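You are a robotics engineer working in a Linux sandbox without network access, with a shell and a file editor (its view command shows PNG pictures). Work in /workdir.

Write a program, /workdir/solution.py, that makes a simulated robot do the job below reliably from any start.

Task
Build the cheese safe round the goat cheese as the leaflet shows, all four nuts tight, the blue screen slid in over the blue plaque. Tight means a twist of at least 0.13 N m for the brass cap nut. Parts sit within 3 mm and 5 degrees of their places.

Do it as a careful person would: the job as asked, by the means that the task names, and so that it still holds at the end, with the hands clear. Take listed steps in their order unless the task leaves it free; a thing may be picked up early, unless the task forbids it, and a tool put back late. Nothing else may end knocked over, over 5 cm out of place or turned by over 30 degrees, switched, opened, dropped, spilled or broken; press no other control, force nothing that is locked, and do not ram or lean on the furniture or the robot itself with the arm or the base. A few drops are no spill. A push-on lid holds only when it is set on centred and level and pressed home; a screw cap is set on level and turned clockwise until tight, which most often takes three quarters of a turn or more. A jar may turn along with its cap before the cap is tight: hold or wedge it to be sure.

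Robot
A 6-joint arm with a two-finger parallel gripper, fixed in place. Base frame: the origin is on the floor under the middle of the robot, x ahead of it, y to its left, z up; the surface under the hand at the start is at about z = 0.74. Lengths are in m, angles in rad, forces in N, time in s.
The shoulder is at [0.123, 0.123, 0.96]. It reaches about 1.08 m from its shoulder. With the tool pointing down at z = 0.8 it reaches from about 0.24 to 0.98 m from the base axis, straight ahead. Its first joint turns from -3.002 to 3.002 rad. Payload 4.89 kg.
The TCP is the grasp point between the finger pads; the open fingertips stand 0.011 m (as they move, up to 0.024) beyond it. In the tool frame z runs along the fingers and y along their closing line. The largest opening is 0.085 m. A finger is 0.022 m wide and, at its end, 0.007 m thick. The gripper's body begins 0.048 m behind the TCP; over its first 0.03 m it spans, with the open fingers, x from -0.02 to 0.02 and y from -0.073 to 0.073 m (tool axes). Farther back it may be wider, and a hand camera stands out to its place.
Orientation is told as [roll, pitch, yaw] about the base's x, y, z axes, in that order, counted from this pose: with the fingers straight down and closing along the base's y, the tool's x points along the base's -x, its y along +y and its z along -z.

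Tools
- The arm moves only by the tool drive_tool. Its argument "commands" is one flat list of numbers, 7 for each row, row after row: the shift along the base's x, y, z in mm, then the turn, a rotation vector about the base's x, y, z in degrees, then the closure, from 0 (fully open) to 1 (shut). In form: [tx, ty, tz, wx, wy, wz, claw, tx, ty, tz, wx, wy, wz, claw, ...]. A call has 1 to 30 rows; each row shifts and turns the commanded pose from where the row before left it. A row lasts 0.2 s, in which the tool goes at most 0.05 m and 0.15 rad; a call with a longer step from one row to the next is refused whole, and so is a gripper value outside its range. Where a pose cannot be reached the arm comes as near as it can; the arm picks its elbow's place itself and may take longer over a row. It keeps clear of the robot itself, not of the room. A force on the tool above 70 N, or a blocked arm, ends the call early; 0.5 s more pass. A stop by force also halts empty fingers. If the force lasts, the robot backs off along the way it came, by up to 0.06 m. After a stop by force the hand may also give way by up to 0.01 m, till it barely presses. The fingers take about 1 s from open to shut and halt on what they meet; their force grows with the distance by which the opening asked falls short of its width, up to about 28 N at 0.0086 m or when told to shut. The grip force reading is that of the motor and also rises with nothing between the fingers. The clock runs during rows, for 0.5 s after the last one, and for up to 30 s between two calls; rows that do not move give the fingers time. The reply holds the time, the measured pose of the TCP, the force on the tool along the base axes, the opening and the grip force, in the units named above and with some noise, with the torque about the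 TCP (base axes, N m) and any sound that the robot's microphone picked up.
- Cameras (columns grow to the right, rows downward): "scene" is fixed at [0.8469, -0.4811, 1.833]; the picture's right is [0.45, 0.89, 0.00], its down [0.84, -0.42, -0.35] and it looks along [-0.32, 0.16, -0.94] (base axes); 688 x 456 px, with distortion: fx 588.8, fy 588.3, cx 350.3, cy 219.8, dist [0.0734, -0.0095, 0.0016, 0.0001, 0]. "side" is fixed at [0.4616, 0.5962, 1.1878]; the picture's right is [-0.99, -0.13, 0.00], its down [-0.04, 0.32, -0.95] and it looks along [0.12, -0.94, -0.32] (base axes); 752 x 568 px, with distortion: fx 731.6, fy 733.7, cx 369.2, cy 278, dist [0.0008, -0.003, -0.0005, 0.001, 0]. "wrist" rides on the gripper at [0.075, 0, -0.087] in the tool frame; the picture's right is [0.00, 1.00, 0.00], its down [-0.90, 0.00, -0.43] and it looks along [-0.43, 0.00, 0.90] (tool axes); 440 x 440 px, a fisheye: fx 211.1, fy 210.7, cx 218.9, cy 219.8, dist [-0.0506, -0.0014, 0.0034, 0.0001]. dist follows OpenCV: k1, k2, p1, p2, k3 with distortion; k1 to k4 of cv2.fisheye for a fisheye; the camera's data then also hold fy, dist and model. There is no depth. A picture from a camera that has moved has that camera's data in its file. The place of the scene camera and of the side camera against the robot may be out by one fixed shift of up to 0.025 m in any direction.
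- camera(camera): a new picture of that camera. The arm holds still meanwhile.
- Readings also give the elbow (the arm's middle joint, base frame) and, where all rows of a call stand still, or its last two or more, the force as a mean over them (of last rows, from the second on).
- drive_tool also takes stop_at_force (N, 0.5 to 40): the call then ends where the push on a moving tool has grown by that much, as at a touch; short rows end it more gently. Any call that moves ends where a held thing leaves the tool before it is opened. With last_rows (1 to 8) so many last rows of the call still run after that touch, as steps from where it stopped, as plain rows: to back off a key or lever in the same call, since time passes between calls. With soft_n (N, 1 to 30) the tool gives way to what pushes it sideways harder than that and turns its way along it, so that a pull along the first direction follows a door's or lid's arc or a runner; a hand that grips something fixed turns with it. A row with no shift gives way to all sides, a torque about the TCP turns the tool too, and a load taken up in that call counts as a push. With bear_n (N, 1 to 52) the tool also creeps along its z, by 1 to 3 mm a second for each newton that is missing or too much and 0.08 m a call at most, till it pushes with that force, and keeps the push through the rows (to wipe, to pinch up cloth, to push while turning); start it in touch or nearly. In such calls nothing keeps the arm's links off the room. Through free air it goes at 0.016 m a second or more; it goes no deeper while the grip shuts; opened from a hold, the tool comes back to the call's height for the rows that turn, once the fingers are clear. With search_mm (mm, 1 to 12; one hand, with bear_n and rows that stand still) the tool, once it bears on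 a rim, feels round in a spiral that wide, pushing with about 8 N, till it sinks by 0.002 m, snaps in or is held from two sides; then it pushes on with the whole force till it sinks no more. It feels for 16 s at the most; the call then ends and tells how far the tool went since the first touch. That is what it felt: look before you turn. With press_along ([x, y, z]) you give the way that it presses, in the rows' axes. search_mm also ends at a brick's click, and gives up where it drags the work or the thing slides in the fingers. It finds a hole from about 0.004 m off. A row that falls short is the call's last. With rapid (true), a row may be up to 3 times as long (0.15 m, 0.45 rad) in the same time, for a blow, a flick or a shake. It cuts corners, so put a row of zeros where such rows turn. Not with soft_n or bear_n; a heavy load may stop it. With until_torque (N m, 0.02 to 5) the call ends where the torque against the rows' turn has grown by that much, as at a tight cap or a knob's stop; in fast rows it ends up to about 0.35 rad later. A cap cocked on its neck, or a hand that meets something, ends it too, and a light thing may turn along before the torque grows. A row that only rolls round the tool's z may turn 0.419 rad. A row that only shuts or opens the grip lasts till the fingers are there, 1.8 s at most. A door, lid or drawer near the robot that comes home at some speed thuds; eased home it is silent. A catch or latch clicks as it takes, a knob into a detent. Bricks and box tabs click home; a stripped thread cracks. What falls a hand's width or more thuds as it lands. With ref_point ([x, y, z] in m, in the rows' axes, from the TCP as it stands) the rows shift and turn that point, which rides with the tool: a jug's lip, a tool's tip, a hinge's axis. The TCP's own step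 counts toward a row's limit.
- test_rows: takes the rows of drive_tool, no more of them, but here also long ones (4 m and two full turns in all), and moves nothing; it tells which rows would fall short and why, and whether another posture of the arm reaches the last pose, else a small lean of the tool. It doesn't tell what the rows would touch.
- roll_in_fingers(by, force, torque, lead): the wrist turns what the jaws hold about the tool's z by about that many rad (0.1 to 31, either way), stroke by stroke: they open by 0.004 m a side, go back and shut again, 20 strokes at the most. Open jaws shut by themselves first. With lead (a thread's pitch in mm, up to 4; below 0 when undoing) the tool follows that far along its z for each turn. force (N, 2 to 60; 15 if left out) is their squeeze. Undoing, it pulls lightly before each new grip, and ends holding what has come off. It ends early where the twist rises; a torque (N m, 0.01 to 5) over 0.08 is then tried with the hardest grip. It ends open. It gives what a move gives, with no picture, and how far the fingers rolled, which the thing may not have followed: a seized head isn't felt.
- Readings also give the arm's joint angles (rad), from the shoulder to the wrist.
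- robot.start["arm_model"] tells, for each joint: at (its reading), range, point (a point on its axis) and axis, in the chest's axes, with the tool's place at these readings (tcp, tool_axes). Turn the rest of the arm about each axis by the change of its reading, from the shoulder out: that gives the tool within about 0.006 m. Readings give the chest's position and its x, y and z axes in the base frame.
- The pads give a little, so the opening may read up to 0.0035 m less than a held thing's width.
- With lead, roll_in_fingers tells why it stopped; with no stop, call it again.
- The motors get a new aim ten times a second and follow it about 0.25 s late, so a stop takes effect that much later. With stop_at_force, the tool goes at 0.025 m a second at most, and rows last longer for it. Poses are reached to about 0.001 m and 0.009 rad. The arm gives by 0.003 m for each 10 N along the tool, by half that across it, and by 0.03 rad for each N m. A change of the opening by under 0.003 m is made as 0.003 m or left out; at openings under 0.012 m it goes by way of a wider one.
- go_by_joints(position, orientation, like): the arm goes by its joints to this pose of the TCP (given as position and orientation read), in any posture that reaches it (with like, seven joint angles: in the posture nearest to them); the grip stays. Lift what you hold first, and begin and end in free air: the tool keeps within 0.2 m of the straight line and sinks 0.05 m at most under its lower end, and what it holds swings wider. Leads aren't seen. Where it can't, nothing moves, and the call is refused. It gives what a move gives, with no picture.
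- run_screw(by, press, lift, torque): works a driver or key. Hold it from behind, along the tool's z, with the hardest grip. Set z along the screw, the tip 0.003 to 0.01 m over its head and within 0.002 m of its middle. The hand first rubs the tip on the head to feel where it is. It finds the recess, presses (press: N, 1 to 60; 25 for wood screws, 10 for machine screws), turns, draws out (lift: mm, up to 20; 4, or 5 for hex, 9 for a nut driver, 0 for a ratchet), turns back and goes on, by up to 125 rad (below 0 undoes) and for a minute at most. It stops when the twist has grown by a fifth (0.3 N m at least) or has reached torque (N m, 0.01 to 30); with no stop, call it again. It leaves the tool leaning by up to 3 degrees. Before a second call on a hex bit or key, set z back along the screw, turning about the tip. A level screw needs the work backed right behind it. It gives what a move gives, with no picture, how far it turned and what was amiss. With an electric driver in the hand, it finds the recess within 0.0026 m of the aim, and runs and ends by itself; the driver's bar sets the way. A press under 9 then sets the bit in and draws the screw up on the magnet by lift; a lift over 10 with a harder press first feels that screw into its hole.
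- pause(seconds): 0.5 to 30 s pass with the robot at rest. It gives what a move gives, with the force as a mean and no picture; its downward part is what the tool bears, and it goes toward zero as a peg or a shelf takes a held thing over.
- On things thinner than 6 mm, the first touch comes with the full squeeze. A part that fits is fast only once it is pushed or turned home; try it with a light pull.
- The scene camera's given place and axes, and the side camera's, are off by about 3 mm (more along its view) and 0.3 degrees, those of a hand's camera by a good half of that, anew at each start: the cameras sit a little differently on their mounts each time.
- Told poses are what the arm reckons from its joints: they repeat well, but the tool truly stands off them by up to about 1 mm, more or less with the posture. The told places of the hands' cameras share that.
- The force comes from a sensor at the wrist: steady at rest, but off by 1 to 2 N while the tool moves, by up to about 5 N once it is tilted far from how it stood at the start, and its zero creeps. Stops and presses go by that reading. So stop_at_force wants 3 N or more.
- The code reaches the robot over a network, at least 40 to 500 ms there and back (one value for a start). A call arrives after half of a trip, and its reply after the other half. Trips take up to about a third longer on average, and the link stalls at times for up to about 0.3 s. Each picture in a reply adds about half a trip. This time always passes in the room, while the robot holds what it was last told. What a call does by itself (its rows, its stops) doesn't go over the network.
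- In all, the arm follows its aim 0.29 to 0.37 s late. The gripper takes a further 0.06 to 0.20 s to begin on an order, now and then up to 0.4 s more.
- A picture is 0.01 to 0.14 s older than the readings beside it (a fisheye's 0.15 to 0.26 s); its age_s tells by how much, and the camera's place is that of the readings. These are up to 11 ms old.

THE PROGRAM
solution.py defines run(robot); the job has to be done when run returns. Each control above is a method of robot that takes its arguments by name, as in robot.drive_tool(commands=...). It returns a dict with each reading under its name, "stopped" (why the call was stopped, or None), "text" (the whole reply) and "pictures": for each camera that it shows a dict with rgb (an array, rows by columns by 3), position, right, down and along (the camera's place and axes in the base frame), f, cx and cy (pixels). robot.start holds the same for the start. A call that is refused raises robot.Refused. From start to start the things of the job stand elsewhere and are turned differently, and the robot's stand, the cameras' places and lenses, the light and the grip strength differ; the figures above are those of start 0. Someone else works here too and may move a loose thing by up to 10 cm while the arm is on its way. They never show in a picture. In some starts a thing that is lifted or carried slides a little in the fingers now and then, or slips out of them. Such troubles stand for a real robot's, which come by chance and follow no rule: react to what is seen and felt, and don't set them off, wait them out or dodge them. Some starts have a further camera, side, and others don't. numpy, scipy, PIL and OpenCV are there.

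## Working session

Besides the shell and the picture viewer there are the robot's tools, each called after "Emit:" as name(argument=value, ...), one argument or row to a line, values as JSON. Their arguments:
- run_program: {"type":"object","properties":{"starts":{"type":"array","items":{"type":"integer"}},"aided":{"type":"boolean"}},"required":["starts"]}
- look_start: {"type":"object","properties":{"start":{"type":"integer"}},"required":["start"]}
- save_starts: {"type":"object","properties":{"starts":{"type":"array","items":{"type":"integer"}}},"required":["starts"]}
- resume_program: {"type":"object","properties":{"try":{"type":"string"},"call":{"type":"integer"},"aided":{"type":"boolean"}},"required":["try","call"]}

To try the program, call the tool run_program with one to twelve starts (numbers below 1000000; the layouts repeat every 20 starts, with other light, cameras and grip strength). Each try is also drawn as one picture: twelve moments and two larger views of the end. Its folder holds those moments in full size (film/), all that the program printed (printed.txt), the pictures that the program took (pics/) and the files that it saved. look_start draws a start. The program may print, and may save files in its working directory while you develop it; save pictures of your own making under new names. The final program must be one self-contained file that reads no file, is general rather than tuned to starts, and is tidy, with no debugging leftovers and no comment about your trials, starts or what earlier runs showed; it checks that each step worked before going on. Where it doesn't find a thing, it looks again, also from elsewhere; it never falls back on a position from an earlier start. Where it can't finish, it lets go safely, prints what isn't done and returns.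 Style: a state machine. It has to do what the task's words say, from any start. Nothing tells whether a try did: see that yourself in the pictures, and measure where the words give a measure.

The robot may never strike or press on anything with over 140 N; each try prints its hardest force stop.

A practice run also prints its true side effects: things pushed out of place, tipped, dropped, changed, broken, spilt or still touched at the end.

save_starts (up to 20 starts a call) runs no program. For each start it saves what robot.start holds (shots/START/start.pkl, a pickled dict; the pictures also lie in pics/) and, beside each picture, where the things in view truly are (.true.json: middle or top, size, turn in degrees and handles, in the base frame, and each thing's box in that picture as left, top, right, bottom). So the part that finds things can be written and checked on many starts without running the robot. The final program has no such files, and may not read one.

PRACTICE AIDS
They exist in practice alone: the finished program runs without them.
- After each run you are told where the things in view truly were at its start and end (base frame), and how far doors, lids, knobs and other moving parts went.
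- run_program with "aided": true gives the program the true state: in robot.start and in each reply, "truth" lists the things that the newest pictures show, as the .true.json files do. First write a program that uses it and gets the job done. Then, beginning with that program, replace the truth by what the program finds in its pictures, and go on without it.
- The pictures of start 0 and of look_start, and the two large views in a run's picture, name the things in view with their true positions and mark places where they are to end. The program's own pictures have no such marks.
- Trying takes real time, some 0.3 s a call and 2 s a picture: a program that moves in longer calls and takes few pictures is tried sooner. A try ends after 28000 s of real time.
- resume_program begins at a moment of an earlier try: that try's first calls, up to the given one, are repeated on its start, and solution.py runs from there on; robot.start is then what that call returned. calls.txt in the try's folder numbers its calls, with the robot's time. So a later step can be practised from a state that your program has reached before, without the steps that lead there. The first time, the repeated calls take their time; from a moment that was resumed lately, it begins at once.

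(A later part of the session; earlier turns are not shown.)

```bash
cd /workdir && cat src/60_kinds.py
```

```text
# ---------------------------------------------------------------- the kinds of parts

LEANS = (0, -12, 12, -24, 24)
ROUND = tuple(turns(15))


def is_raised(where):
    return where[2, 3] > TABLE + 0.008


def is_centred(hold):
    return abs(hold[0, 3]) < 0.02


class Part:
    """A kind of part: how it is found, held and put in. Lengths are in mm."""

    symmetry = (0.0,)   # turns that leave it looking the same
    squeeze = 0         # the opening asked while it is held
    offsets = (0,)      # places along its x at which it may be gripped
    sides = (0.0,)      # turns of the hand about it
    carrying_offsets, carrying_sides = (0,), (0.0, np.pi)  # the same two as it lies
    scoop = None        # the (x, z) of the fingertips in the slanting hold by which it is stood up after a fall
    perch = None        # the height at which it may come to lie on the safe
    nudges = ()         # the spots beside its seat that are tried when it does not enter
    leeway = 4          # how far it may slide in the fingers before it is gripped anew
    seated = 2.2        # the height over its seat at which it counts as put in
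    proud = 4.5         # the same, as it shows in a picture from above
    is_watched = False  # whether the hand camera can tell how it lies in the fingers

    def hold(self, x, z, side, lean, overlap=0):
        """The tool's pose in the part's frame, with the fingertips reaching this far past a point."""
        reach = fingertip(self.width * MM) - overlap * MM
        return tool_down((x * MM, 0, z * MM), side) @ pose(turn=(0, lean * DEG, 0)) @ pose((0, 0, -reach))

    def slanting_hold(self):
        return self.hold(*self.scoop, 0, -45)

    def holds(self, where):
        """The ways to take it as it stands or lies: a cost, the hold and its poses that look alike, cheapest first."""
        if is_upright(where):
            alike = [where @ level(0, 0, 0, turn) for turn in self.symmetry]
            options = [(abs(lean) / 6 + abs(x) / 3, self.hold(x, self.tips + self.bite / 2 + abs(lean) / 8, side, lean, self.bite / 2))
                       for lean, x, side in itertools.product(LEANS, self.offsets, self.sides)]
        else:
            alike, options = self.either_end(where), [(0, self.slanting_hold())] + self.carrying_holds()
        return [(cost, hold, alike) for cost, hold in sorted(options, key=lambda option: option[0])]

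    def carrying_holds(self):
        """Holds, with their costs, by which a lying part is taken to a place where it can be stood up."""
        return [(10 + abs(lean) / 6 + abs(x) / self.width * 5 + 4 * abs(np.sin(side)) + 4 * abs(np.sin(2 * side)),
                 inverse(lying(self.shape)) @ level(0, 0, 0, side) @ self.hold(x, self.width / 2 + 1 + abs(lean) / 12, 0, lean, 6))
                for lean, x, side in itertools.product((0, -15, 15, -30, 30, -45, 45), self.carrying_offsets, self.carrying_sides)]

    def either_end(self, where):
        """The poses that a lying part cannot be told from."""
        return [where, where @ pose((0, 0, 2 * self.shape.middle[2]), (np.pi, 0, 0))]

    def middle(self, where):
        return carry(where, self.shape.middle)

    def find(self, views, centre, half, floor):
        """The rough poses of such parts on a level top."""
        return []

    def find_fallen(self, views, centre, half, floor):
        """The rough poses of such parts that have fallen over, where find does not see them."""
        return []

    def refine(self, view, where):
        """Its exact pose from a close view, or None if it is not there."""
        where, share = fit(view, self.shape, where, resting(where, 0.1), (4, 3, 2))
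        return where if share > 0.55 else None

    def miss(self, view, where):
        """Its true pose from the one assumed, as seen once the fingers have closed on it."""
        return np.eye(4)

    def is_home(self, off):
        """Whether a part seen at this pose from its seat is in its place."""
        return off[2, 3] < self.proud * MM


class Post(Part):
    name, shape = 'post', POST
    seen_held = Shape(POST_BODY, 'any', POST.marks)
    width, wide, tips, bite = 30, 48, 91, 33
    sides, carrying_offsets = tuple(turns(90)), (0, -16, 16, -32, 32, -48, 48)
    scoop, perch = (3, 95), 18
    nudges = (*ring(1.9, 4), *ring(3.2, 8))
    entry, proud, leeway, is_watched = 140, 3.2, 10, True
    seats = [level(i * PITCH * MM, j * PITCH * MM, 14 * MM, k * QUARTER) for k, (i, j) in enumerate(CORNERS)]
    find, find_fallen = staticmethod(find_posts), staticmethod(find_lying_posts)

    def refine(self, view, where):
        if not is_upright(where):
            where, share = fit(view, POST_OUTLINE, where)
        elif is_raised(where):
            where, share = fit(view, self.seen_held, where, (MM, MM, 2 * MM, 1e-6, 1e-6, 0.03), (3, 2))
        else:
            where, share = fit_post(view, where)
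        return where if share > 0.6 else None


class Cheese(Part):
    name, shape = 'cheese', CHEESE
    seen_held = CHEESE_ON_STRAW
    width, wide, tips, bite = 53, 80, 6, 22
    symmetry, squeeze, perch = ROUND, 49.5, 18
    entry, seated = 0, 26
    seats = [level(0, 0, 18 * MM)]
    find = staticmethod(find_cheese)

    def refine(self, view, where):
        for spot in find_cheese([view], where[:3, 3], 0.02, where[2, 3]):
            spot = level(*spot[:3, 3], yaw_of(where))
            return fit(view, CHEESE_ON_STRAW if is_raised(spot) else CHEESE, spot, resting(spot, 0), (6, 4, 3, 2))[0]
        return None

    def is_home(self, off):
        return np.linalg.norm(off[:2, 3]) < 2 * MM


class FlyScreen(Part):
    name, shape, rail, face = 'fly screen', FLY_SCREEN, 'pine', 'wood'
    seen_held = Shape([PANE], 'any', rectangle(0, 0, 68.5, 3, 119, 'any'))
    width, wide, tips, bite = 6, 19, 95, 24
    symmetry, offsets = (0.0, np.pi), (0, -44)
    entry, seated = 120, 26
    nudges = ((0, 0), (1.4, 0), (-1.4, 0), (0, 1.2), (0, -1.2), (2.6, 0), (-2.6, 0))
    seats = [level(0, 0, 0, k * QUARTER) @ level(0, -PITCH * MM, 18 * MM) for k in (1, 2, 3)]
    spreads = (MM, 3 * MM, 0.5 * MM, 1e-6, 1e-6, 0.03)

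    def either_end(self, where):
        return [where, where @ inverse(ON_FRAME) @ level(0, 0, 0, np.pi) @ ON_FRAME]

    def top_end(self, views, ends):
        """Of the two poses that a frame allows, the one to go by."""
        return min(ends, key=tilt_of)

    def find_fallen(self, views, centre, half, floor):
        found = [self.top_end(views, FlyScreen.either_end(self, where @ ON_FRAME)) for where in find_frames(views, self.face, centre, half, floor)]
        return [level(*where[:3, 3], yaw_of(where)) if is_upright(where) else where for where in found]

    def stands_at(self, views, where):
        """Whether the views show its top rail at about this pose."""
        rail = np.array([(x, 0, 118) for x in range(-45, 46, 10)]) * MM
        return surface([nearest_view(views, where)], self.rail, carry(where, rail)).mean() > 0

    def seek(self, view, where):
        """Slides a rough pose along the top rail until both ends match. One that slipped may have stayed on top of its slot."""
        best = []
        for z, doubt in ((0, 0), (-27 if is_raised(where) else 27, 0.2)):
            rough, _ = fit(view, self.shape, shifted(where, UP * z * MM), self.spreads, (8, 5, 3, 2))
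            ends = Edges(view, Shape(self.shape.solids, None, self.shape.marks[1:4:2]), rough, spacing=0.5, hidden_too=True)
            options = [rough @ level(x * MM, 0, 0) for x in range(-30, 31)]
            scores = ndimage.uniform_filter1d([ends.score(inverse(view.camera) @ option) for option in options], 3)
            best.append((scores.max() - doubt, options[scores.argmax()]))
        return max(best, key=lambda pair: pair[0])[1]

    def refine(self, view, where):
        if not is_upright(where):
            return where
        where, share = fit(view, self.shape, where, self.spreads, (3, 2))
        return where if share > 0.55 else None

    def miss(self, view, where):
        """Out of its slot it can shift lengthwise, which shows on its stile under the camera."""
        side = level(0, 0, 0, np.pi * (carry(inverse(where), view.eye)[0] < 0))
        if not (is_raised(where) and is_upright(where)) or carry(inverse(where @ side), view.eye)[0] > 0.1:
            return np.eye(4)
        shifts = np.arange(-30, 30, 0.5)
        scores = [evidence(view, STILE, where @ side @ level(shift * MM, 0, 0)) - 0.006 * abs(shift) for shift in shifts]
        return level(side[0, 0] * shifts[np.argmax(ndimage.gaussian_filter1d(scores, 1))] * MM, 0, 0)


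class Roof(Part):
    name, shape = 'roof', ROOF
    seen_held = Shape(ROOF.solids[:1], 'any', ROOF_SLOT + [edge for i, j in CORNERS for edge in circle(i * PITCH, j * PITCH, 3.5, 8, 'dark')])
    width, wide, tips, bite = 18, 45, 12, 22
    sides, perch = (0.0, np.pi), 154
    entry, seated, is_watched = 16, 3, True
    seats = [level(0, 0, 138 * MM)]
    find = staticmethod(find_roof)


class Nut(Part):
    name, shape = 'nut', NUT
    seen_held = NUT
    width, wide, tips, bite = 18, 36, 3.5, 14
    symmetry, offsets, perch = ROUND, (0, -6, 6), 146
    scoop, carrying_offsets, carrying_sides = (-1, 10), offsets, ROUND
    entry, seated = 8, 7
    seats = [level(i * PITCH * MM, j * PITCH * MM, 146 * MM) for i, j in CORNERS]
    find = staticmethod(find_nuts)

    def either_end(self, where):
        return [where]

    def refine(self, view, where):
        """Its outline and its hole also tell whether it stands, lies or rests on its dome, and which way it points."""
        def doubt(option):
            is_hole_shown = unit(carry(inverse(option), view.eye))[2] < -0.45
            light = view.colours(carry(option, np.insert(np.vstack([ring(0.7, 4), ring(6, 8)]), 2, 0, axis=1) * MM)).mean(axis=1)
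            is_hole_seen = light[:4].mean() < 0.7 * light[4:].min()
            return misfit(view, NUT, option) - 0.15 * is_upright(option) + is_hole_shown * (0.2 - 0.6 * is_hole_seen)

        spot = level(*self.middle(where)[:2], carry(where, NUT.points)[:, 2].min(), yaw_of(where))
        fits = [fit(view, NUT, spot, resting(spot, 0), (4, 3, 2))]
        for posture in (lying(NUT, tilt * DEG) for tilt in (90, 149, 172)):
            shape = Shape([Solid(carry(posture, NUT.points))], 'brass')
            turned_fits = [fit(view, shape, spot @ level(0, 0, 0, yaw), reaches=(4, 3, 2)) for yaw in turns(30)]
            fits += [(where @ posture, share) for where, share in turned_fits]
        where, share = min(fits, key=lambda pair: doubt(pair[0]))
        return where if share > 0.55 else None


class BlueScreen(FlyScreen):
    name, shape, rail, face = 'blue screen', BLUE_SCREEN, 'blue', 'blue'
    seen_held = Shape([PANE, TAB], 'blue', BLUE_SCREEN.marks)
    tips, bite = 133, 25
    offsets = (0,)
    entry = 128
    seats = [level(0, -PITCH * MM, 18 * MM)]

    def either_end(self, where):
        return [where]

    def top_end(self, views, ends):
        tab = np.insert(spots((-12, 0, 12), (130, 140, 150)), 1, 0, axis=1) * MM
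        return max(ends, key=lambda end: surface(views, 'blue', carry(end, tab)).mean())


POSTS, CHEESES, FLY_SCREENS, ROOFS, NUTS, BLUE_SCREENS = ORDER = Post(), Cheese(), FlyScreen(), Roof(), Nut(), BlueScreen()
RACKED = (FLY_SCREENS, FLY_SCREENS, FLY_SCREENS, BLUE_SCREENS)
```

```bash
cd /workdir && cat src/70_job.py | sed -n 1,380p
```

```text
# ---------------------------------------------------------------- the job

State = enum.Enum('State', 'FIND_BASE CALIBRATE SURVEY FIND_PLAQUE CHOOSE LOCATE APPROACH REACH_IN DRAG GRASP LIFT SHIFT '
                           'ALIGN INSERT SLIDE_IN RELEASE FASTEN VERIFY PARK SQUARE_UP RECOVER FINISH GIVE_UP END')

HEADROOM = 0.195  # over the table; clears everything but the leaflet
TWISTS = (0.2, 0.2, 0.2, 0.175, 0.175, 0.155)  # N m asked of a nut in turn; a weak grip slips before the first
ENGAGED = 15      # rad that a nut turns at least on a well-started thread
PRESSES = ((76, 0), (10, 0), (10, 25), (10, -25))  # the fingers' opening (mm) and lean (degrees) to drag a fallen screen
JAWS = 30         # mm that they are open to reach round it
FOOTING = 0.018   # how far inside the table's edge the middle of a jutting screen stays
PATIENCE = 70     # setbacks allowed between one part and the next; one that calls for a search counts as five


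class Job:
    """The state machine. Each state is a method that returns the next state."""

    def __init__(self, robot):
        self.arm = Arm(robot)
        self.camera = HandCamera(self.arm)
        self.floor = TABLE
        self.base = self.rack = self.leaflet = self.table = None
        self.is_oriented = False
        self.loose = {part: [] for part in ORDER}   # poses of the parts that are still to be fetched
        self.fitted = {part: {} for part in ORDER}  # poses on the base, by slot
        self.part = self.where = None               # the kind in work, and where that part last stood
        self.hold = self.slot = self.seat = None    # the plan for it
        self.held = self.gripped = None             # its pose in the tool's frame, now and when it was gripped
        self.nudge = (0, 0)                         # how many mm beside its seat it is aimed
        self.turned = 0.0                           # how far the nut in work has been screwed on
        self.setbacks = 0

    def run(self):
        state = State.FIND_BASE
        while state is not State.END:
            state = self.step(state)

    def step(self, state):
        try:
            return getattr(self, state.name.lower())()
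        except (Setback, self.arm.robot.Refused) as reason:
            return State.END if state is State.GIVE_UP else self.retry(State.RECOVER, reason)

    def retry(self, state, reason):
        """Counts a setback and goes on with this state, unless there have been too many."""
        print(f'{self.part.name if self.part else "base"}: {reason}')
        self.setbacks += 5 if state in (State.FIND_BASE, State.SURVEY) else 1
        return state if self.setbacks <= PATIENCE else State.GIVE_UP

    # ------------------------------------------------ what is known

    def fittings(self):
        """The parts put on the base, as (shape, pose) pairs."""
        return [(part.shape, self.base @ seat) for part in ORDER for seat in self.fitted[part].values()]

    def kit(self):
        """The safe, the rack and the loose parts, without the one in work."""
        rack = [] if self.rack is None else [(RACK, self.rack)]
        return [(BASE_WITH_RODS, self.base)] + self.fittings() + rack + [(part.shape, where) for part in ORDER for where in self.loose[part]]

    def obstacles(self):
        return self.kit() + ([] if self.leaflet is None else [(LEAFLET, self.leaflet)])

    def open_seats(self, part):
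        return [slot for slot in range(len(part.seats)) if slot not in self.fitted[part]]

    def on_safe(self, where):
        return np.abs((inverse(self.base) @ where)[:2, 3]).max() < 0.11

    def in_rack(self, where):
        return self.rack is not None and apart(where, self.rack) < 0.075 and is_upright(where) and where[2, 3] < self.floor + 0.02

    def inland(self, points):
        """How far these points lie inside the table's edge."""
        return (TABLE_TOP.points.max(axis=0) - np.abs(carry(inverse(self.table), points)))[..., :2].min(axis=-1)

    def leave(self, where):
        """Notes that the part in work is loose again, and is the next to be fetched."""
        self.loose[self.part].insert(0, where)
        self.where = self.held = None

    def done(self, seat):
        """Notes that the part in work is in its place."""
        self.fitted[self.part][self.slot] = seat
        self.where, self.setbacks = None, 0
        return State.CHOOSE

    def spot(self, part, views, centre, half, wanted):
        """Further parts of a kind in these views. If too few stand on the table, it also looks for fallen ones."""
        tall = [thing for thing in self.kit() if thing[0] not in (NUT, CHEESE, ROOF) or self.on_safe(thing[1])]
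        views = [view.behind(tall) for view in views]
        found = [where for where in part.find(views, centre, half, self.floor)
                 if not self.on_safe(where) and all(apart(where, known) > 0.015 for known in self.loose[part])]
        if part is self.part and (len(found) < wanted or part in RACKED):
            views = [view.behind((part.shape, where) for where in found) for view in views]
            found += part.find_fallen(views, centre, half, self.floor)[:max(wanted, 1) if part in RACKED else None]
            if part.perch:
                found[:0] = filter(self.on_safe, part.find(views, self.base[:3, 3], 0.11, self.floor + part.perch * MM))
        return found

    def track_rack(self, views):
        """Finds the rack, or finds it again near where it was, and moves the screens in it along."""
        centre, half = (self.base[:3, 3], 0.6) if self.rack is None else (self.rack[:3, 3], 0.13)
        filled = [self.rack is None or any(apart(where, rack_slot(self.rack, slot)) < 0.019 for where in filter(self.in_rack, self.loose[part]))
                  for slot, part in enumerate(RACKED)]
        rack = find_rack(views, centre, half, self.floor, filled)
        if rack is None:
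            return
        for part in set(RACKED):
            is_short = len(self.loose[part]) < len(self.open_seats(part))
            slots = [(filled[slot], rack_slot(rack, slot)) for slot in range(4) if RACKED[slot] is part]
            self.loose[part] = ([where for where in self.loose[part] if not self.in_rack(where)]
                                + [where for is_filled, where in slots if is_filled or is_short and part.stands_at(views, where)])
        self.rack = rack

    def track_safe(self, view):
        """Refines the base's pose from a view of it or of its roof. Tells whether it was seen."""
        shape, seat = (ROOF_TOP, self.fitted[ROOFS][0]) if self.fitted[ROOFS] else (BASE_TOP, np.eye(4))
        view = view.behind(thing for thing in self.fittings() if thing[0] is not ROOF)
        where, share = fit(view, shape, self.base @ seat, (3 * MM, 3 * MM, 2 * MM, 1e-6, 1e-6, 0.03), (4, 3, 2))
        if share > 0.6:
            self.base = level(*(where @ inverse(seat))[:2, 3], self.floor, yaw_of(where @ inverse(seat)))
        return share > 0.6

    def refind_safe(self):
        """Looks for the safe from above, where it was and round about."""
        view = self.look_down(self.base[:3, 3], 0.32, bearing(self.base[:3, 3]) + np.sin(2.4 * self.setbacks))
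        if self.track_safe(view):
            return
        seat = self.fitted[ROOFS].get(0)
        found = (find_base([view], self.base[:3, 3], 0.15, self.floor) if seat is None
                 else find_roof([view], self.base[:3, 3], 0.15, self.floor + seat[2, 3]))
        for where in found:
            self.base = level(*where[:2, 3], self.floor, yaw_of(self.base) + wrap(yaw_of(where) - yaw_of(self.base), QUARTER))

    # ------------------------------------------------ planning

    def effort(self, tool, opening, things):
        """How awkward it is to bring the hand straight down to a pose; infinite if that cannot be done."""
        outline = np.vstack([gripper_shape(opening * MM).points, WRIST.points])
        if not attainable(tool) or carry(tool, outline)[:, 2].min() < self.floor + 1.5 * MM:
            return np.inf
        room = 0.015
        for rise in (0, 0.03, 0.07, 0.13):
            room = min(room, room_for(shifted(tool, UP * rise), opening * MM, things, room))
            if room < 2.5 * MM:
                return np.inf
        return (0.015 - room) / (3 * MM) + abs(twist_of(tool)) / 3

    def best_seat(self, hold):
        """The effort, the slot and the seat with which the part is most easily put in, in this hold."""
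        part, things, best = self.part, self.obstacles(), (np.inf, None, None)
        for slot, turn in itertools.product(self.open_seats(part), part.symmetry):
            seat = part.seats[slot] @ level(0, 0, 0, turn)
            cost = self.effort(self.base @ seat @ hold, part.width + 10, things)
            if cost < best[0]:
                best = (cost, slot, seat)
        return best

    def plan(self, ways):
        """Settles on the cheapest of these ways to take the part, and on its seat. Tells whether there is one.

        Where no hold serves for putting it in as well, there is no seat, and the part is to be parked and gripped anew.
        """
        part, things = self.part, self.obstacles()
        best = (np.inf,)
        for cost, hold, alike in ways:
            if cost >= best[0]:
                break
            detour = 20 * is_upright(alike[0])
            pick, where = min(((self.effort(where @ hold, part.wide, things), where) for where in alike), key=lambda pair: pair[0])
            if cost + pick + detour < best[0]:
                best = (cost + pick + detour, where, hold, None, None)
            if cost + pick >= best[0] or not is_upright(where) or not is_centred(hold):
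                continue
            put, slot, seat = self.best_seat(hold)
            if cost + pick + put < best[0]:
                best = (cost + pick + put, where, hold, slot, seat)
        if best[0] < np.inf:
            self.where, self.hold, self.slot, self.seat = best[1:]
        return best[0] < np.inf

    def parking_place(self, posture, holds):
        """A pose of the part on the table, in this posture, with room for it and for the hand in these holds."""
        places = plan_grid(self.base[:3, 3], 0.6, 0.02, self.floor + 0.01).reshape(-1, 3)
        reach = np.linalg.norm(places[:, :2], axis=1)
        places, shape, things = places[(reach > 0.42) & (reach < 0.8)], self.part.shape, self.obstacles()
        room = np.minimum(distances(places, things), self.inland(places) - 0.05)
        merit = np.minimum(room, shape.radius + 0.07) - 0.1 * np.linalg.norm(places - self.arm.aim[:3, 3], axis=1)

        def cost(where):
            space = min(gap((shape, where), things, 0.06), self.inland(carry(where, shape.points)).min() - 0.03)
            if space < 0.012:
                return np.inf
            return max(self.effort(where @ hold, self.part.wide, things) for hold in holds) - space / (10 * MM)

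        for place in places[np.argsort(-merit)[self.setbacks % 4:160:4]]:
            options = [level(*place[:2], self.floor, yaw) @ posture for yaw in turns(15)]
            costs = [cost(where) + 0.5 * np.linalg.norm(turn_of(inverse(self.arm.aim) @ where @ holds[0])) for where in options]
            if min(costs) < 3:
                return options[np.argmin(costs)]
        raise Setback('there is no room to put it down')

    def hold_in_plane(self, where):
        """A pose alike and a hold by which a fallen screen can be taken by the faces of its top rail, or None."""
        part, things = self.part, self.obstacles() + [(TABLE_TOP, self.table), (STAND, np.eye(4))]

        def is_free(tools):
            return all(map(attainable, tools)) and all(room_for(tool, JAWS * MM, things, 3 * MM) >= 3 * MM for tool in tools)

        for (_, hold, alike), end in itertools.product(part.holds(np.eye(4)), part.either_end(where)):
            for turn in alike:
                tool = end @ turn @ hold
                if (tool[2, 3] > self.floor + 0.02 or self.inland(tool[:3, 3]) < 0) and is_free([tool]):
                    way_in = self.arm.route(drawn_back(tool), self.cruising_height())
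                    way_out = self.arm.route(tool, self.cruising_height() + part.shape.radius * 1.3)
                    if is_free(way_in[::-2]) and self.arm.can_follow(way_out) and self.arm.can_follow(way_in):
                        return end @ turn, hold
        return None

    def way_to_edge(self):
        """Level poses of a fallen screen's frame, clear of other things if it can be, to where its top juts over the table's edge."""
        part, step, yaws = self.part, 20 * MM, turns(10)
        length, depth = TABLE_TOP.points.max(axis=0)[:2]
        xs, ys = np.arange(-length, length, step), np.arange(FOOTING - depth, depth, step)
        places = carry(self.table, np.insert(spots(xs, ys), 2, 3 * MM, axis=1))
        blocked = (distances(places, self.obstacles()) < 10 * MM).reshape(len(xs), -1).astype(float)
        footprints = [distances(plan_grid((0, 0), 6 * step, step, 0).reshape(-1, 3), [(part.shape, level(0, 0, 0, yaw) @ ON_FRAME)]) < 0 for yaw in yaws]
        costs = 1 + 12 * np.dstack([ndimage.correlate(blocked, mask.reshape(13, 13).astype(float), mode='constant') for mask in footprints])
        costs += (np.clip(0.06 - self.inland(places), 0, 1) * 200 + 1000 * (np.linalg.norm(places[:, :2], axis=1) > 0.9)).reshape(len(xs), -1, 1)
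        cells = np.arange(costs.size).reshape(costs.shape)
        frames = [inverse(self.table) @ end @ inverse(ON_FRAME) for end in part.either_end(self.where)]
        starts = {cells[np.abs(xs - frame[0, 3]).argmin(), np.abs(ys - frame[1, 3]).argmin(), np.abs(wrap(yaws - yaw_of(frame))).argmin()]:
                  self.table @ level(*frame[:2, 3], 3 * MM, yaw_of(frame)) for frame in frames}
        totals, before = cheapest_ways(costs, list(starts))

        def pose_of(cell):
            i, j, k = np.unravel_index(cell, costs.shape)
            return self.table @ level(xs[i], ys[j], 3 * MM, yaws[k])

        for goal in sorted(cells[3:-3:2, 0, np.abs(wrap(yaws)) < 35 * DEG].ravel(), key=lambda cell: totals[cell]):
            if all(self.hold_in_plane(pose_of(goal) @ level(0, 4 * MM, 0, slip * DEG) @ ON_FRAME) for slip in (0, -8, 8)):
                trail = [goal]
                while trail[0] not in starts:
                    trail.insert(0, before[trail[0]])
                return [starts[trail[0]]] + [pose_of(cell) for cell in trail[1:] or trail]
        raise Setback('there is no room for it at the edge of the table')

    def way_to_press(self, frames, height):
        """The frames through which the fingertips can press on a screen's middle, their opening and the tool's pose on the frame."""
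        things = self.obstacles()
        for spread, lean in PRESSES:
            stretch = frames if spread > JAWS else frames[:5]
            tips = pose(turn=(0, lean * DEG, 0)) @ pose((0, 0, -fingertip(spread * MM)))
            options = [(list(itertools.takewhile(np.isfinite, (self.effort(frame @ press, spread, things) for frame in stretch))), press)
                       for yaw in turns(30) for press in [tool_down((0, 0, height + (3 + abs(lean) / 5) * MM), yaw) @ tips]]
            costs, press = max(options, key=lambda option: 10 * len(option[0]) - sum(option[0]))
            if len(costs) >= 2:
                return frames[:len(costs)], spread, press
        raise Setback('the hand cannot get at it')

    # ------------------------------------------------ moving and looking

    def look(self):
        return self.camera.look()

    def room_at(self, tool, things):
        """How near the arm, the hand and its load come to these things, up to 3 cm."""
        if self.held is None:
            return room_for(tool, WIDEST, things, 0.03)
        return min(room_for(tool, self.part.width * MM, things, 0.03), gap((self.part.shape, tool @ self.held), things))

    def near_leaflet(self, tool):
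        return self.leaflet is not None and self.room_at(tool, [(LEAFLET, self.leaflet)]) < 0.025

    def cruising_height(self):
        """The tool's height at which it and its load pass over the things on the table."""
        if self.held is None:
            return self.floor + HEADROOM + 0.025
        points = carry(self.held, self.part.shape.points)
        hanging = points[:, 2] if self.part is ROOFS else np.linalg.norm(points, axis=1)
        return self.floor + HEADROOM + hanging.max()

    def travel(self, goal):
        height = self.cruising_height()
        poses = self.arm.route(goal, height)
        if any(self.near_leaflet(tool) for tool in poses if tool[2, 3] > height - MM):
            poses = self.arm.route(goal, height + 0.11)
        self.arm.follow(poses)

    def skim(self, goal):
        """Carries the part at the goal's height where that way is clear, so that it would not fall far."""
        poses, things = self.arm.route(goal, goal[2, 3]), self.obstacles()
        needed = min(0.015, self.room_at(self.arm.aim, things), self.room_at(goal, things)) - MM
        if all(attainable(tool) and self.room_at(tool, things) > needed for tool in poses):
            self.arm.follow(poses)
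        else:
            self.travel(goal)

    def look_down(self, place, height, yaw=None):
        """A picture from over a place, with the tool at least this high over the table."""
        swing = swing_at(place)
        twist = np.clip(wrap(swing - (bearing(place) if yaw is None else yaw)), -2.6, 2.6)
        tool = tool_down((place[0], place[1], self.floor + height), swing - twist)
        while self.near_leaflet(within_reach(tool)):
            tool = shifted(tool, UP * 0.03)
        with contextlib.suppress(OutOfReach):
            self.travel(tool)
        return self.look()

    def look_at(self, place, height, yaw):
        """A picture from nearly straight over a place, with the hand beside it."""
        return self.look_down(place + 0.03 * heading(yaw), height, yaw)

    # ------------------------------------------------ the part in the hand

    def holding(self):
        askew = 8 * (self.part is NUTS and not is_upright(self.where))
        return self.arm.is_squeezing and -2.5 < self.arm.opening / MM - self.part.width < 2.5 + askew

    def check_hold(self, view):
        """Updates the part's pose in the hand. Tells whether it is still held well enough to be put in."""
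        if not self.holding():
            raise Setback('it has left the fingers')
        if self.part.is_watched:
            self.held = fit_held(view, self.part.seen_held, self.held, self.part.bite * MM)
        change = self.held @ inverse(self.gripped)
        return np.linalg.norm(change[:3, 3]) < self.part.leeway * MM and np.linalg.norm(turn_of(change)) < 5 * DEG

    def tool_at(self, height):
        """The tool's pose that has the held part this many mm over its seat."""
        return self.base @ self.seat @ level(*np.multiply((*self.nudge, height), MM)) @ inverse(self.held)

    def height(self):
        """How many mm the held part is over its seat."""
        return (inverse(self.base @ self.seat) @ self.arm.told @ self.held)[2, 3] / MM

    def aim_at(self, height):
        self.arm.settle(self.tool_at(height), self.held[:3, 3])

    def track_past_load(self, view):
        return self.track_safe(view.behind([(self.part.shape, view.tool @ self.held)]))

    def measure(self):
        """Looks at the held part and at the safe. Tells whether the hold is good and whether the safe was seen."""
        view = self.look()
        return self.check_hold(view), self.track_past_load(view) or self.part is ROOFS

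    def lower(self):
        """Goes straight down until the part touches, slowly where it may. Tells whether it is on its seat."""
        for mark, step in ((self.part.entry - 17, 1), (8, 3), (-5, 1)):
            if -5 <= mark < self.height() - 1:
                if not self.arm.creep(shifted(self.arm.aim, UP * (mark - self.height()) * MM), 3.5, step * MM):
                    break
        if not self.holding():
            raise Setback('it has left the fingers')
        return self.height() < self.part.seated

    def back_off(self, height):
        """Rises to a height over the seat, looks at the part and the safe again and aims anew."""
        self.arm.rise((height - self.height()) * MM)
        self.measure()
        self.aim_at(max(height, self.height()))

    def let_go(self, opening):
        self.arm.grip(opening * MM)
        self.held = None
        if is_tipped(self.arm.aim):
            self.arm.move(drawn_back(self.arm.aim), 0.015)
        self.arm.rise(0.04)

    def close_in(self):
        """Goes the last way to the hold, minding a touch. Returns the next state."""
        if self.arm.creep(self.where @ self.hold, 6, 5 * MM):
            return State.GRASP
        self.let_go(max(self.part.wide, self.arm.opening / MM))
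        self.leave(self.where)
        return self.retry(State.LOCATE, 'the fingers met something')
```

```bash
cd /workdir && cat src/70_job.py | sed -n 381,744p
```

```text
    def set_down(self):
        """Brings the held part to rest on the table, still in the fingers. Returns its pose."""
        arm, rest = self.arm, self.where
        if self.part in RACKED:
            return self.stand_on_rack()
        if self.seat is not None and apart(arm.aim @ self.held, rest) < 0.03 and not self.on_safe(rest):
            arm.move(shifted(rest @ inverse(self.held), UP * max((arm.aim @ self.held - rest)[2, 3], 0.01)), 0.005)
        else:
            if is_upright(rest) or np.allclose(self.hold, self.part.slanting_hold()):
                rest = self.parking_place(np.eye(4), [inverse(self.held)])
            else:
                rest = self.parking_place(lying(self.part.shape), [inverse(self.held), self.part.slanting_hold()])
            self.skim(shifted(rest @ inverse(self.held), UP * (0.03 + self.part.shape.radius / 2)))
            self.check_hold(self.look())
            arm.move(shifted(rest @ inverse(self.held), UP * 0.02), 0.01)
        arm.creep(shifted(rest @ inverse(self.held), UP * -6 * MM), 4, 1.5 * MM)
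        return rest

    def stand_on_rack(self):
        """Stands a screen on top of the rack. Held off its middle, it comes down slantwise, which turns it square if it has sagged."""
        arm = self.arm
        rest = min((self.rack @ level(0, -38 * MM, 32 * MM, turn) for turn in (0, np.pi)),
                   key=lambda option: abs(twist_of(option @ inverse(self.held)) - twist_of(arm.aim)) + 9 * (not attainable(option @ inverse(self.held))))
        tool, slant = rest @ inverse(self.held), UP + rest[:3, 0] * (not is_centred(inverse(self.held)))
        start = shifted(tool, slant * 0.045)
        self.skim(start)
        arm.creep(shifted(tool, slant * -8 * MM), 4, 2 * MM)
        return level(*(arm.told @ self.held)[:2, 3], rest[2, 3], yaw_of(rest))

    def seen_at(self, view):
        """The part's pose from its seat, or None if the view does not show it there."""
        part, seat = self.part, self.base @ self.seat
        spreads = (3 * MM, 3 * MM, 1e-6) if part is CHEESES else (0.7 * MM, 0.7 * MM, 4 * MM)
        fits = [fit(view.behind(self.fittings()), part.seen_held, seat @ level(0, 0, z * MM), (*spreads, 1e-6, 1e-6, 0.01), (4, 3, 2))
                for z in ((0,) if part in (CHEESES, NUTS) else (0, 8, 16, 24))]
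        where, share = max(fits, key=lambda pair: pair[1] - pair[0][2, 3] * 5)
        return inverse(seat) @ where if share > 0.6 else None

    # ------------------------------------------------ states

    def find_base(self):
        for station in [self.arm.aim[:3, 3]] + [0.6 * heading(angle) for angle in (-0.6, 0.1, -1.2, 0.7)]:
            for self.base in find_base([self.look_down(station, 0.38)], station, 0.6, self.floor):
                return State.CALIBRATE
        return State.GIVE_UP

    def calibrate(self):
        """Measures the base, the table's height and the hand camera's place on the tool."""
        centre = self.base[:3, 3]
        self.travel(tool_down(centre + UP * 0.32, bearing(centre)))
        shots = [self.camera.shoot()]
        for base in find_base([self.camera.develop(*shots[0])], centre, 0.15, self.floor):
            for twist in (135, 45, -45, -135):
                self.arm.follow(self.arm.route(tool_down(base[:3, 3] + UP * 0.19, swing_at(base[:3, 3]) - twist * DEG), 0))
                shots.append(self.camera.shoot())
            mount, base, share = calibrate([self.camera.develop(*shot) for shot in shots], base)
            if share > 0.8:
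                self.camera.mount, self.base, self.floor, self.is_oriented = mount, base, base[2, 3], False
                return State.SURVEY
        return self.retry(State.FIND_BASE, 'its pictures do not agree')

    def survey(self):
        """Looks over the table, from more places if something is missing or an earlier search was in vain."""
        centre, views = self.base[:3, 3], []
        radius = np.clip(np.linalg.norm(centre[:2]) + 0.1, 0.55, 0.72)
        middle = bearing(centre) + 0.12 * np.sin(2.4 * self.setbacks)
        wanted = {part: len(self.open_seats(part)) for part in ORDER if self.open_seats(part)}
        for outward, sweep in ((0, (0.55, 0, -0.55)), (-0.13, (-0.9, -0.3, 0.3, 0.9)), (0.13, (0.8, 0.3, -0.3, -0.8))):
            views += [self.look_down((radius + outward) * heading(middle + turn), 0.38) for turn in sweep]
            if self.leaflet is None:
                self.leaflet = find_leaflet(views, centre + 0.3 * heading(bearing(centre)), 0.35, self.floor)
            self.track_rack(views)
            for part in wanted:
                self.loose[part] = [where for where in self.loose[part] if part in RACKED and is_upright(where)]
                self.loose[part] += self.spot(part, views, centre, 0.65, wanted[part] - len(self.loose[part]))
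            if self.setbacks < 10 and all(len(self.loose[part]) >= count for part, count in wanted.items()):
                break
        if self.table is None:
            self.table = find_table(views, centre, self.floor)
        return State.CHOOSE if self.is_oriented else State.FIND_PLAQUE

    def find_plaque(self):
        """Turns the base's frame so that the plaque lies on its -y side."""
        sides = [self.base @ level(0, 0, 0, k * QUARTER) for k in range(4)]
        possible = []
        for side in sorted(sides, key=lambda side: side[:2, 1] @ self.base[:2, 3], reverse=True):
            view = self.look_down(carry(side, (0, -0.15, 0)), 0.225, yaw_of(side) + QUARTER)
            mark = plaque_mark(view.behind(self.obstacles()[1:]), side)
            if mark is None or mark > 0.12:
                possible.append(side)
            if mark is not None and mark > 0.3:
                possible = [side]
                break
        if len(possible) != 1:
            return self.retry(State.FIND_BASE, 'its plaque is not seen')
        self.base, self.is_oriented = possible[0], True
        return State.CHOOSE

    def choose(self):
        self.part = next((part for part in ORDER if self.open_seats(part)), None)
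        if self.part is None:
            return State.FINISH
        return State.LOCATE if self.loose[self.part] else self.retry(State.SURVEY, 'none is seen')

    def locate(self):
        """Looks at the next part from above, and round about in case it has been moved. A fallen screen is looked at from two places."""
        part, expected = self.part, self.loose[self.part][0]
        place = part.middle(expected)
        is_screen, stations = part in RACKED and is_upright(expected), [place]
        yaw = bearing(place) + (wrap(yaw_of(expected) - bearing(place), np.pi) if is_screen else 0)
        if part in RACKED and not is_screen:
            face = expected[:3, 1] * np.sign(expected[2, 1])
            stations = [place + 0.12 * face + side * heading(yaw + QUARTER) for side in (-0.05, 0.05)]
        views = [self.look_at(station, 0.32 if self.on_safe(expected) and part is ROOFS else 0.225, yaw) for station in stations]
        if is_screen and self.in_rack(expected):
            self.track_rack(views)
        found = [self.loose[part].pop(0)] if self.loose[part] else []
        if is_screen:
            found = [part.seek(views[0], where) for where in found]
        elif part in RACKED or not self.on_safe(expected):
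            found = sorted(self.spot(part, views, place, 0.13, 1), key=lambda where: np.linalg.norm(part.middle(where) - place))
        self.where = part.refine(views[0].behind(self.fittings()), found[0]) if found else None
        self.seat = None
        if self.where is None:
            return self.retry(State.SURVEY, 'it is not where it was')
        return State.REACH_IN if part in RACKED and not is_upright(self.where) else State.APPROACH

    def approach(self):
        """Brings the open fingers round the part, after a last look from close by."""
        part, arm = self.part, self.arm
        if not self.plan(part.holds(self.where)):
            self.loose[part].append(self.where)
            self.where = None
            return self.retry(State.SURVEY if len(self.loose[part]) == 1 else State.LOCATE, 'the hand cannot get at it')
        arm.set_opening(part.wide * MM)
        self.travel(shifted(self.where @ self.hold, UP * (part.bite + 20) * MM))
        exact = part.refine(self.look().behind(self.fittings()), self.where)
        if exact is None:
            self.leave(self.where)
            return self.retry(State.LOCATE, 'it has moved')
        change, self.where = inverse(self.where) @ exact, exact
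        if np.linalg.norm(change[:3, 3]) > 5 * MM or np.linalg.norm(turn_of(change)) > (6 if is_upright(exact) else 15) * DEG:
            return self.retry(State.APPROACH, 'it is not as it seemed')
        return self.close_in()

    def reach_in(self):
        """Brings the open fingers round the top rail of a fallen screen, if that rail stands free."""
        found = self.hold_in_plane(self.where)
        if found is None:
            return State.DRAG
        self.where, self.hold = found
        if is_centred(self.hold):
            _, self.slot, self.seat = self.best_seat(self.hold)
        self.arm.set_opening(JAWS * MM)
        self.travel(drawn_back(self.where @ self.hold))
        return self.close_in()

    def drag(self):
        """Drags a fallen screen with the fingertips, a stretch at a time: off what it leans on, close to the edge, and over it."""
        arm, frames = self.arm, self.way_to_edge()
        height = (self.where @ inverse(ON_FRAME))[2, 3] - frames[0][2, 3]
        frames, spread, press = self.way_to_press(frames[:5] if height > 2 * MM or len(frames) <= 5 else frames[:-2][:20], height)
        arm.set_opening(spread * MM)
        self.travel(shifted(frames[0] @ press, UP * (0.015 + height)))
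        if not arm.creep(shifted(frames[0] @ press, UP * -(8 * MM + height)), 3.5, 1.5 * MM):
            press = inverse(frames[0]) @ arm.aim
            arm.bear_along([tool for a, b in zip(frames, frames[1:]) for tool in way(between, a @ press, b @ press, 0.015, eased=False)])
        self.let_go(spread + 6)
        self.leave(frames[-1] @ inverse(frames[0]) @ self.where)
        return self.retry(State.LOCATE, 'it has to be dragged to the edge of the table')

    def grasp(self):
        self.arm.grip(self.part.squeeze * MM)
        if not self.holding():
            self.let_go(self.part.wide)
            self.leave(self.where)
            return self.retry(State.LOCATE, 'the fingers missed it')
        view = self.look()
        change, miss = inverse(view.tool) @ self.where @ self.hold, self.part.miss(view, self.where)
        self.held = self.gripped = pose((change[0, 3], 0, change[2, 3]), (0, turn_of(change)[1], 0)) @ inverse(self.hold) @ miss
        return State.LIFT

    def lift(self):
        """Lifts the part. A nut on the safe is tried with a light pull first, as it may be on its thread."""
        start = self.arm.aim
        if self.part is NUTS and self.on_safe(self.where) and not self.arm.creep(shifted(start, UP * 8 * MM), 4, MM):
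            self.arm.move(start)
            self.slot = min(self.open_seats(NUTS), key=lambda slot: apart(self.base @ NUTS.seats[slot], self.where))
            self.seat = NUTS.seats[self.slot]
            return State.RELEASE
        self.turned = 0.0
        self.arm.rise(0.035, 0.012)
        if not self.check_hold(self.look()):
            return self.retry(State.PARK, 'it has slid in the fingers')
        if self.seat is not None:
            return State.ALIGN
        return State.SHIFT if self.part in RACKED and self.in_rack(self.where) else self.retry(State.PARK, 'it has to be gripped anew')

    def shift(self):
        """Moves a screen to the next slot of the rack, where the hand has room to take it by its middle."""
        arm, part = self.arm, self.part
        goal = self.where @ level(0, np.sign(self.where[:3, 1] @ self.rack[:3, 1]) * (RACK_SLOTS[0] - RACK_SLOTS[1]) * MM, 0)
        is_free = self.in_rack(goal) and all(apart(goal, other) > 0.019 for other in self.loose[part])
        for nudge in part.nudges[:5] if is_free else ():
            tool = goal @ level(*np.multiply(nudge, MM), 0) @ inverse(self.held)
            arm.rise(0.045 - (arm.aim - tool)[2, 3], 5 * MM)
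            if not arm.creep(shifted(tool, UP * 0.045), 3.5, 5 * MM):
                break
            arm.settle(shifted(tool, UP * 0.045), self.held[:3, 3])
            arm.creep(shifted(arm.aim, UP * -0.047), 3.5, 2 * MM)
            if (arm.told - tool)[2, 3] < 0.015 and self.holding():
                self.let_go(part.wide)
                self.leave(goal)
                return State.LOCATE
        raise Setback('it does not go into the next slot')

    def align(self):
        """Brings the part over its seat, close above the place where it enters."""
        self.nudge = (0, 0)
        tool = self.tool_at(0)
        if self.part is not CHEESES or apart(tool, self.arm.aim) > 0.015:
            self.travel(shifted(tool, UP * max(self.cruising_height() - tool[2, 3], (self.part.entry + 30) * MM)))
        is_held_well, is_seen = self.measure()
        if not is_seen:
            self.refind_safe()
            return self.retry(State.ALIGN, 'the safe has moved')
        if is_held_well:
            self.arm.move(self.tool_at(self.height()), 0.01)
            is_free = self.arm.creep(self.tool_at(self.part.entry + 5), 3.5, 3 * MM)
            if not is_free and self.height() < self.part.seated:
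                return State.RELEASE
            is_held_well = is_free and self.measure()[0]
        if not is_held_well:
            return self.retry(State.PARK, 'it has slid in the fingers')
        self.aim_at(self.part.entry + 5)
        return State.SLIDE_IN if self.part in RACKED or self.part is POSTS else State.INSERT

    def slide_in(self):
        """Lowers a screen into its grooves, or a post over its rod. Bearing down would shift it in the fingers, so it is tried spot by spot."""
        part = self.part
        for nudge in (*part.nudges, None):
            if self.lower():
                if self.height() > 2 and part in RACKED:
                    self.arm.creep(self.tool_at(-2), 10, MM)
                return State.RELEASE
            if part is POSTS and self.height() < part.entry - 6:
                return State.INSERT
            if nudge is not None:
                self.nudge = nudge
                self.back_off(max(self.height() + 3, part.entry + 5))
        return self.retry(State.PARK, 'it does not go in')

    def insert(self):
        """Lowers the part to its seat; where it catches, aims anew and feels for the way in."""
        for width in (1.5, 2, 2.5, 3):
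            if self.lower():
                return State.RELEASE
            self.back_off(self.height() + 3)
            if not self.lower():
                self.arm.feel_in(width)
                self.check_hold(self.look())
        return State.RELEASE if self.lower() else self.retry(State.PARK, 'it does not go in')

    def release(self):
        self.where = self.base @ self.seat
        if self.part is not NUTS:
            self.let_go(self.part.width + 12)
            return State.VERIFY
        self.arm.grip(28 * MM)
        self.held = None
        return State.FASTEN

    def fasten(self):
        """Turns the nut that sits on its stud until it is tight. One that binds at once is turned back off."""
        arm, is_tight = self.arm, False
        place = carry(self.where, NUTS.hold(0, NUTS.tips + 5.5, 0, 0)[:3, 3])
        arm.settle(tool_down(place, yaw_of(arm.aim)), np.array([0, 0, 0.015]))
        for twist in TWISTS:
            rolled, is_tight = arm.roll(by=24, force=15, torque=twist, lead=0.8)
            self.turned += rolled
            if is_tight or not rolled:
                break
        if is_tight and self.turned < ENGAGED:
            arm.roll(by=-self.turned - 6, force=30, lead=-0.8)
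        self.let_go(28)
        if not is_tight or self.turned < ENGAGED:
            return State.VERIFY
        self.track_safe(self.look_at(self.base[:3, 3], 0.26, yaw_of(arm.aim)).behind([(NUT, self.where)]))
        return self.done(self.seat)

    def verify(self):
        """Looks whether the part is in its place, from further sides if need be."""
        part, yaw = self.part, yaw_of(self.arm.aim)
        seat, off = self.base @ self.seat, None
        for place, turn in ((self.base[:3, 3], 0), (seat[:3, 3], 0), (seat[:3, 3], QUARTER), (seat[:3, 3], -QUARTER)):
            view = self.look_at(place, 0.26, yaw + turn)
            if part is not ROOFS:
                self.track_safe(view.behind([(part.shape, seat)]))
            seen = self.seen_at(view)
            off = off if seen is None else seen
            if off is not None and part.is_home(off):
                break
        self.where = None
        if off is None:
            return self.retry(State.SURVEY, 'it is not on its seat')
        if part is NUTS or not part.is_home(off):
            self.leave(self.base @ self.seat @ off)
            return self.retry(State.LOCATE, 'it is not home')
        return self.done(self.seat @ level(*np.clip(off[:2, 3], -0.8 * MM, 0.8 * MM), 0) if part is ROOFS else self.seat)

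    def park(self):
        """Puts the held part down on the table, to be gripped anew."""
        rest = self.set_down()
        if self.part in RACKED:
            self.arm.grip(15 * MM)
            self.where, self.held = rest, None
            return State.SQUARE_UP
        self.let_go(self.part.wide)
        self.leave(rest)
        return State.LOCATE

    def square_up(self):
        """Moves the open fingers along a standing screen to a new hold, without leaving it."""
        if not self.plan([(cost, hold, [self.where]) for cost, hold, _ in self.part.holds(self.where)]):
            raise Setback('the hand cannot get at it')
        self.arm.move(self.where @ self.hold, 0.008)
        return State.GRASP

    def recover(self):
        """Gets clear after an unforeseen stop, or after the part has left the fingers."""
        arm = self.arm
        if self.held is not None:
            if self.holding():
                return State.PARK
            under = arm.aim @ self.held
            if apart(under, self.where) > 0.03:
                self.where = level(*self.part.middle(under)[:2], self.floor, yaw_of(under))
        self.let_go(max(arm.opening / MM, self.part.width + 12 if self.part else 0))
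        if not self.is_oriented:
            return State.FIND_BASE
        self.refind_safe()
        if self.where is not None and self.seat is not None and apart(self.where, self.base @ self.seat) < 0.02:
            return State.VERIFY
        if self.where is not None:
            self.leave(self.where)
        return State.CHOOSE

    def finish(self):
        self.arm.rise(0.08)
        print('The cheese safe is built.')
        return State.END

    def give_up(self):
        print('Not done: ' + ', '.join(f'{len(self.open_seats(part))} x {part.name}' for part in ORDER if self.open_seats(part)))
        if self.held is not None and self.holding():
            self.set_down()
            self.let_go(self.part.wide)
        self.arm.rise(0.05)
        return State.END


def run(robot):
    Job(robot).run()
```

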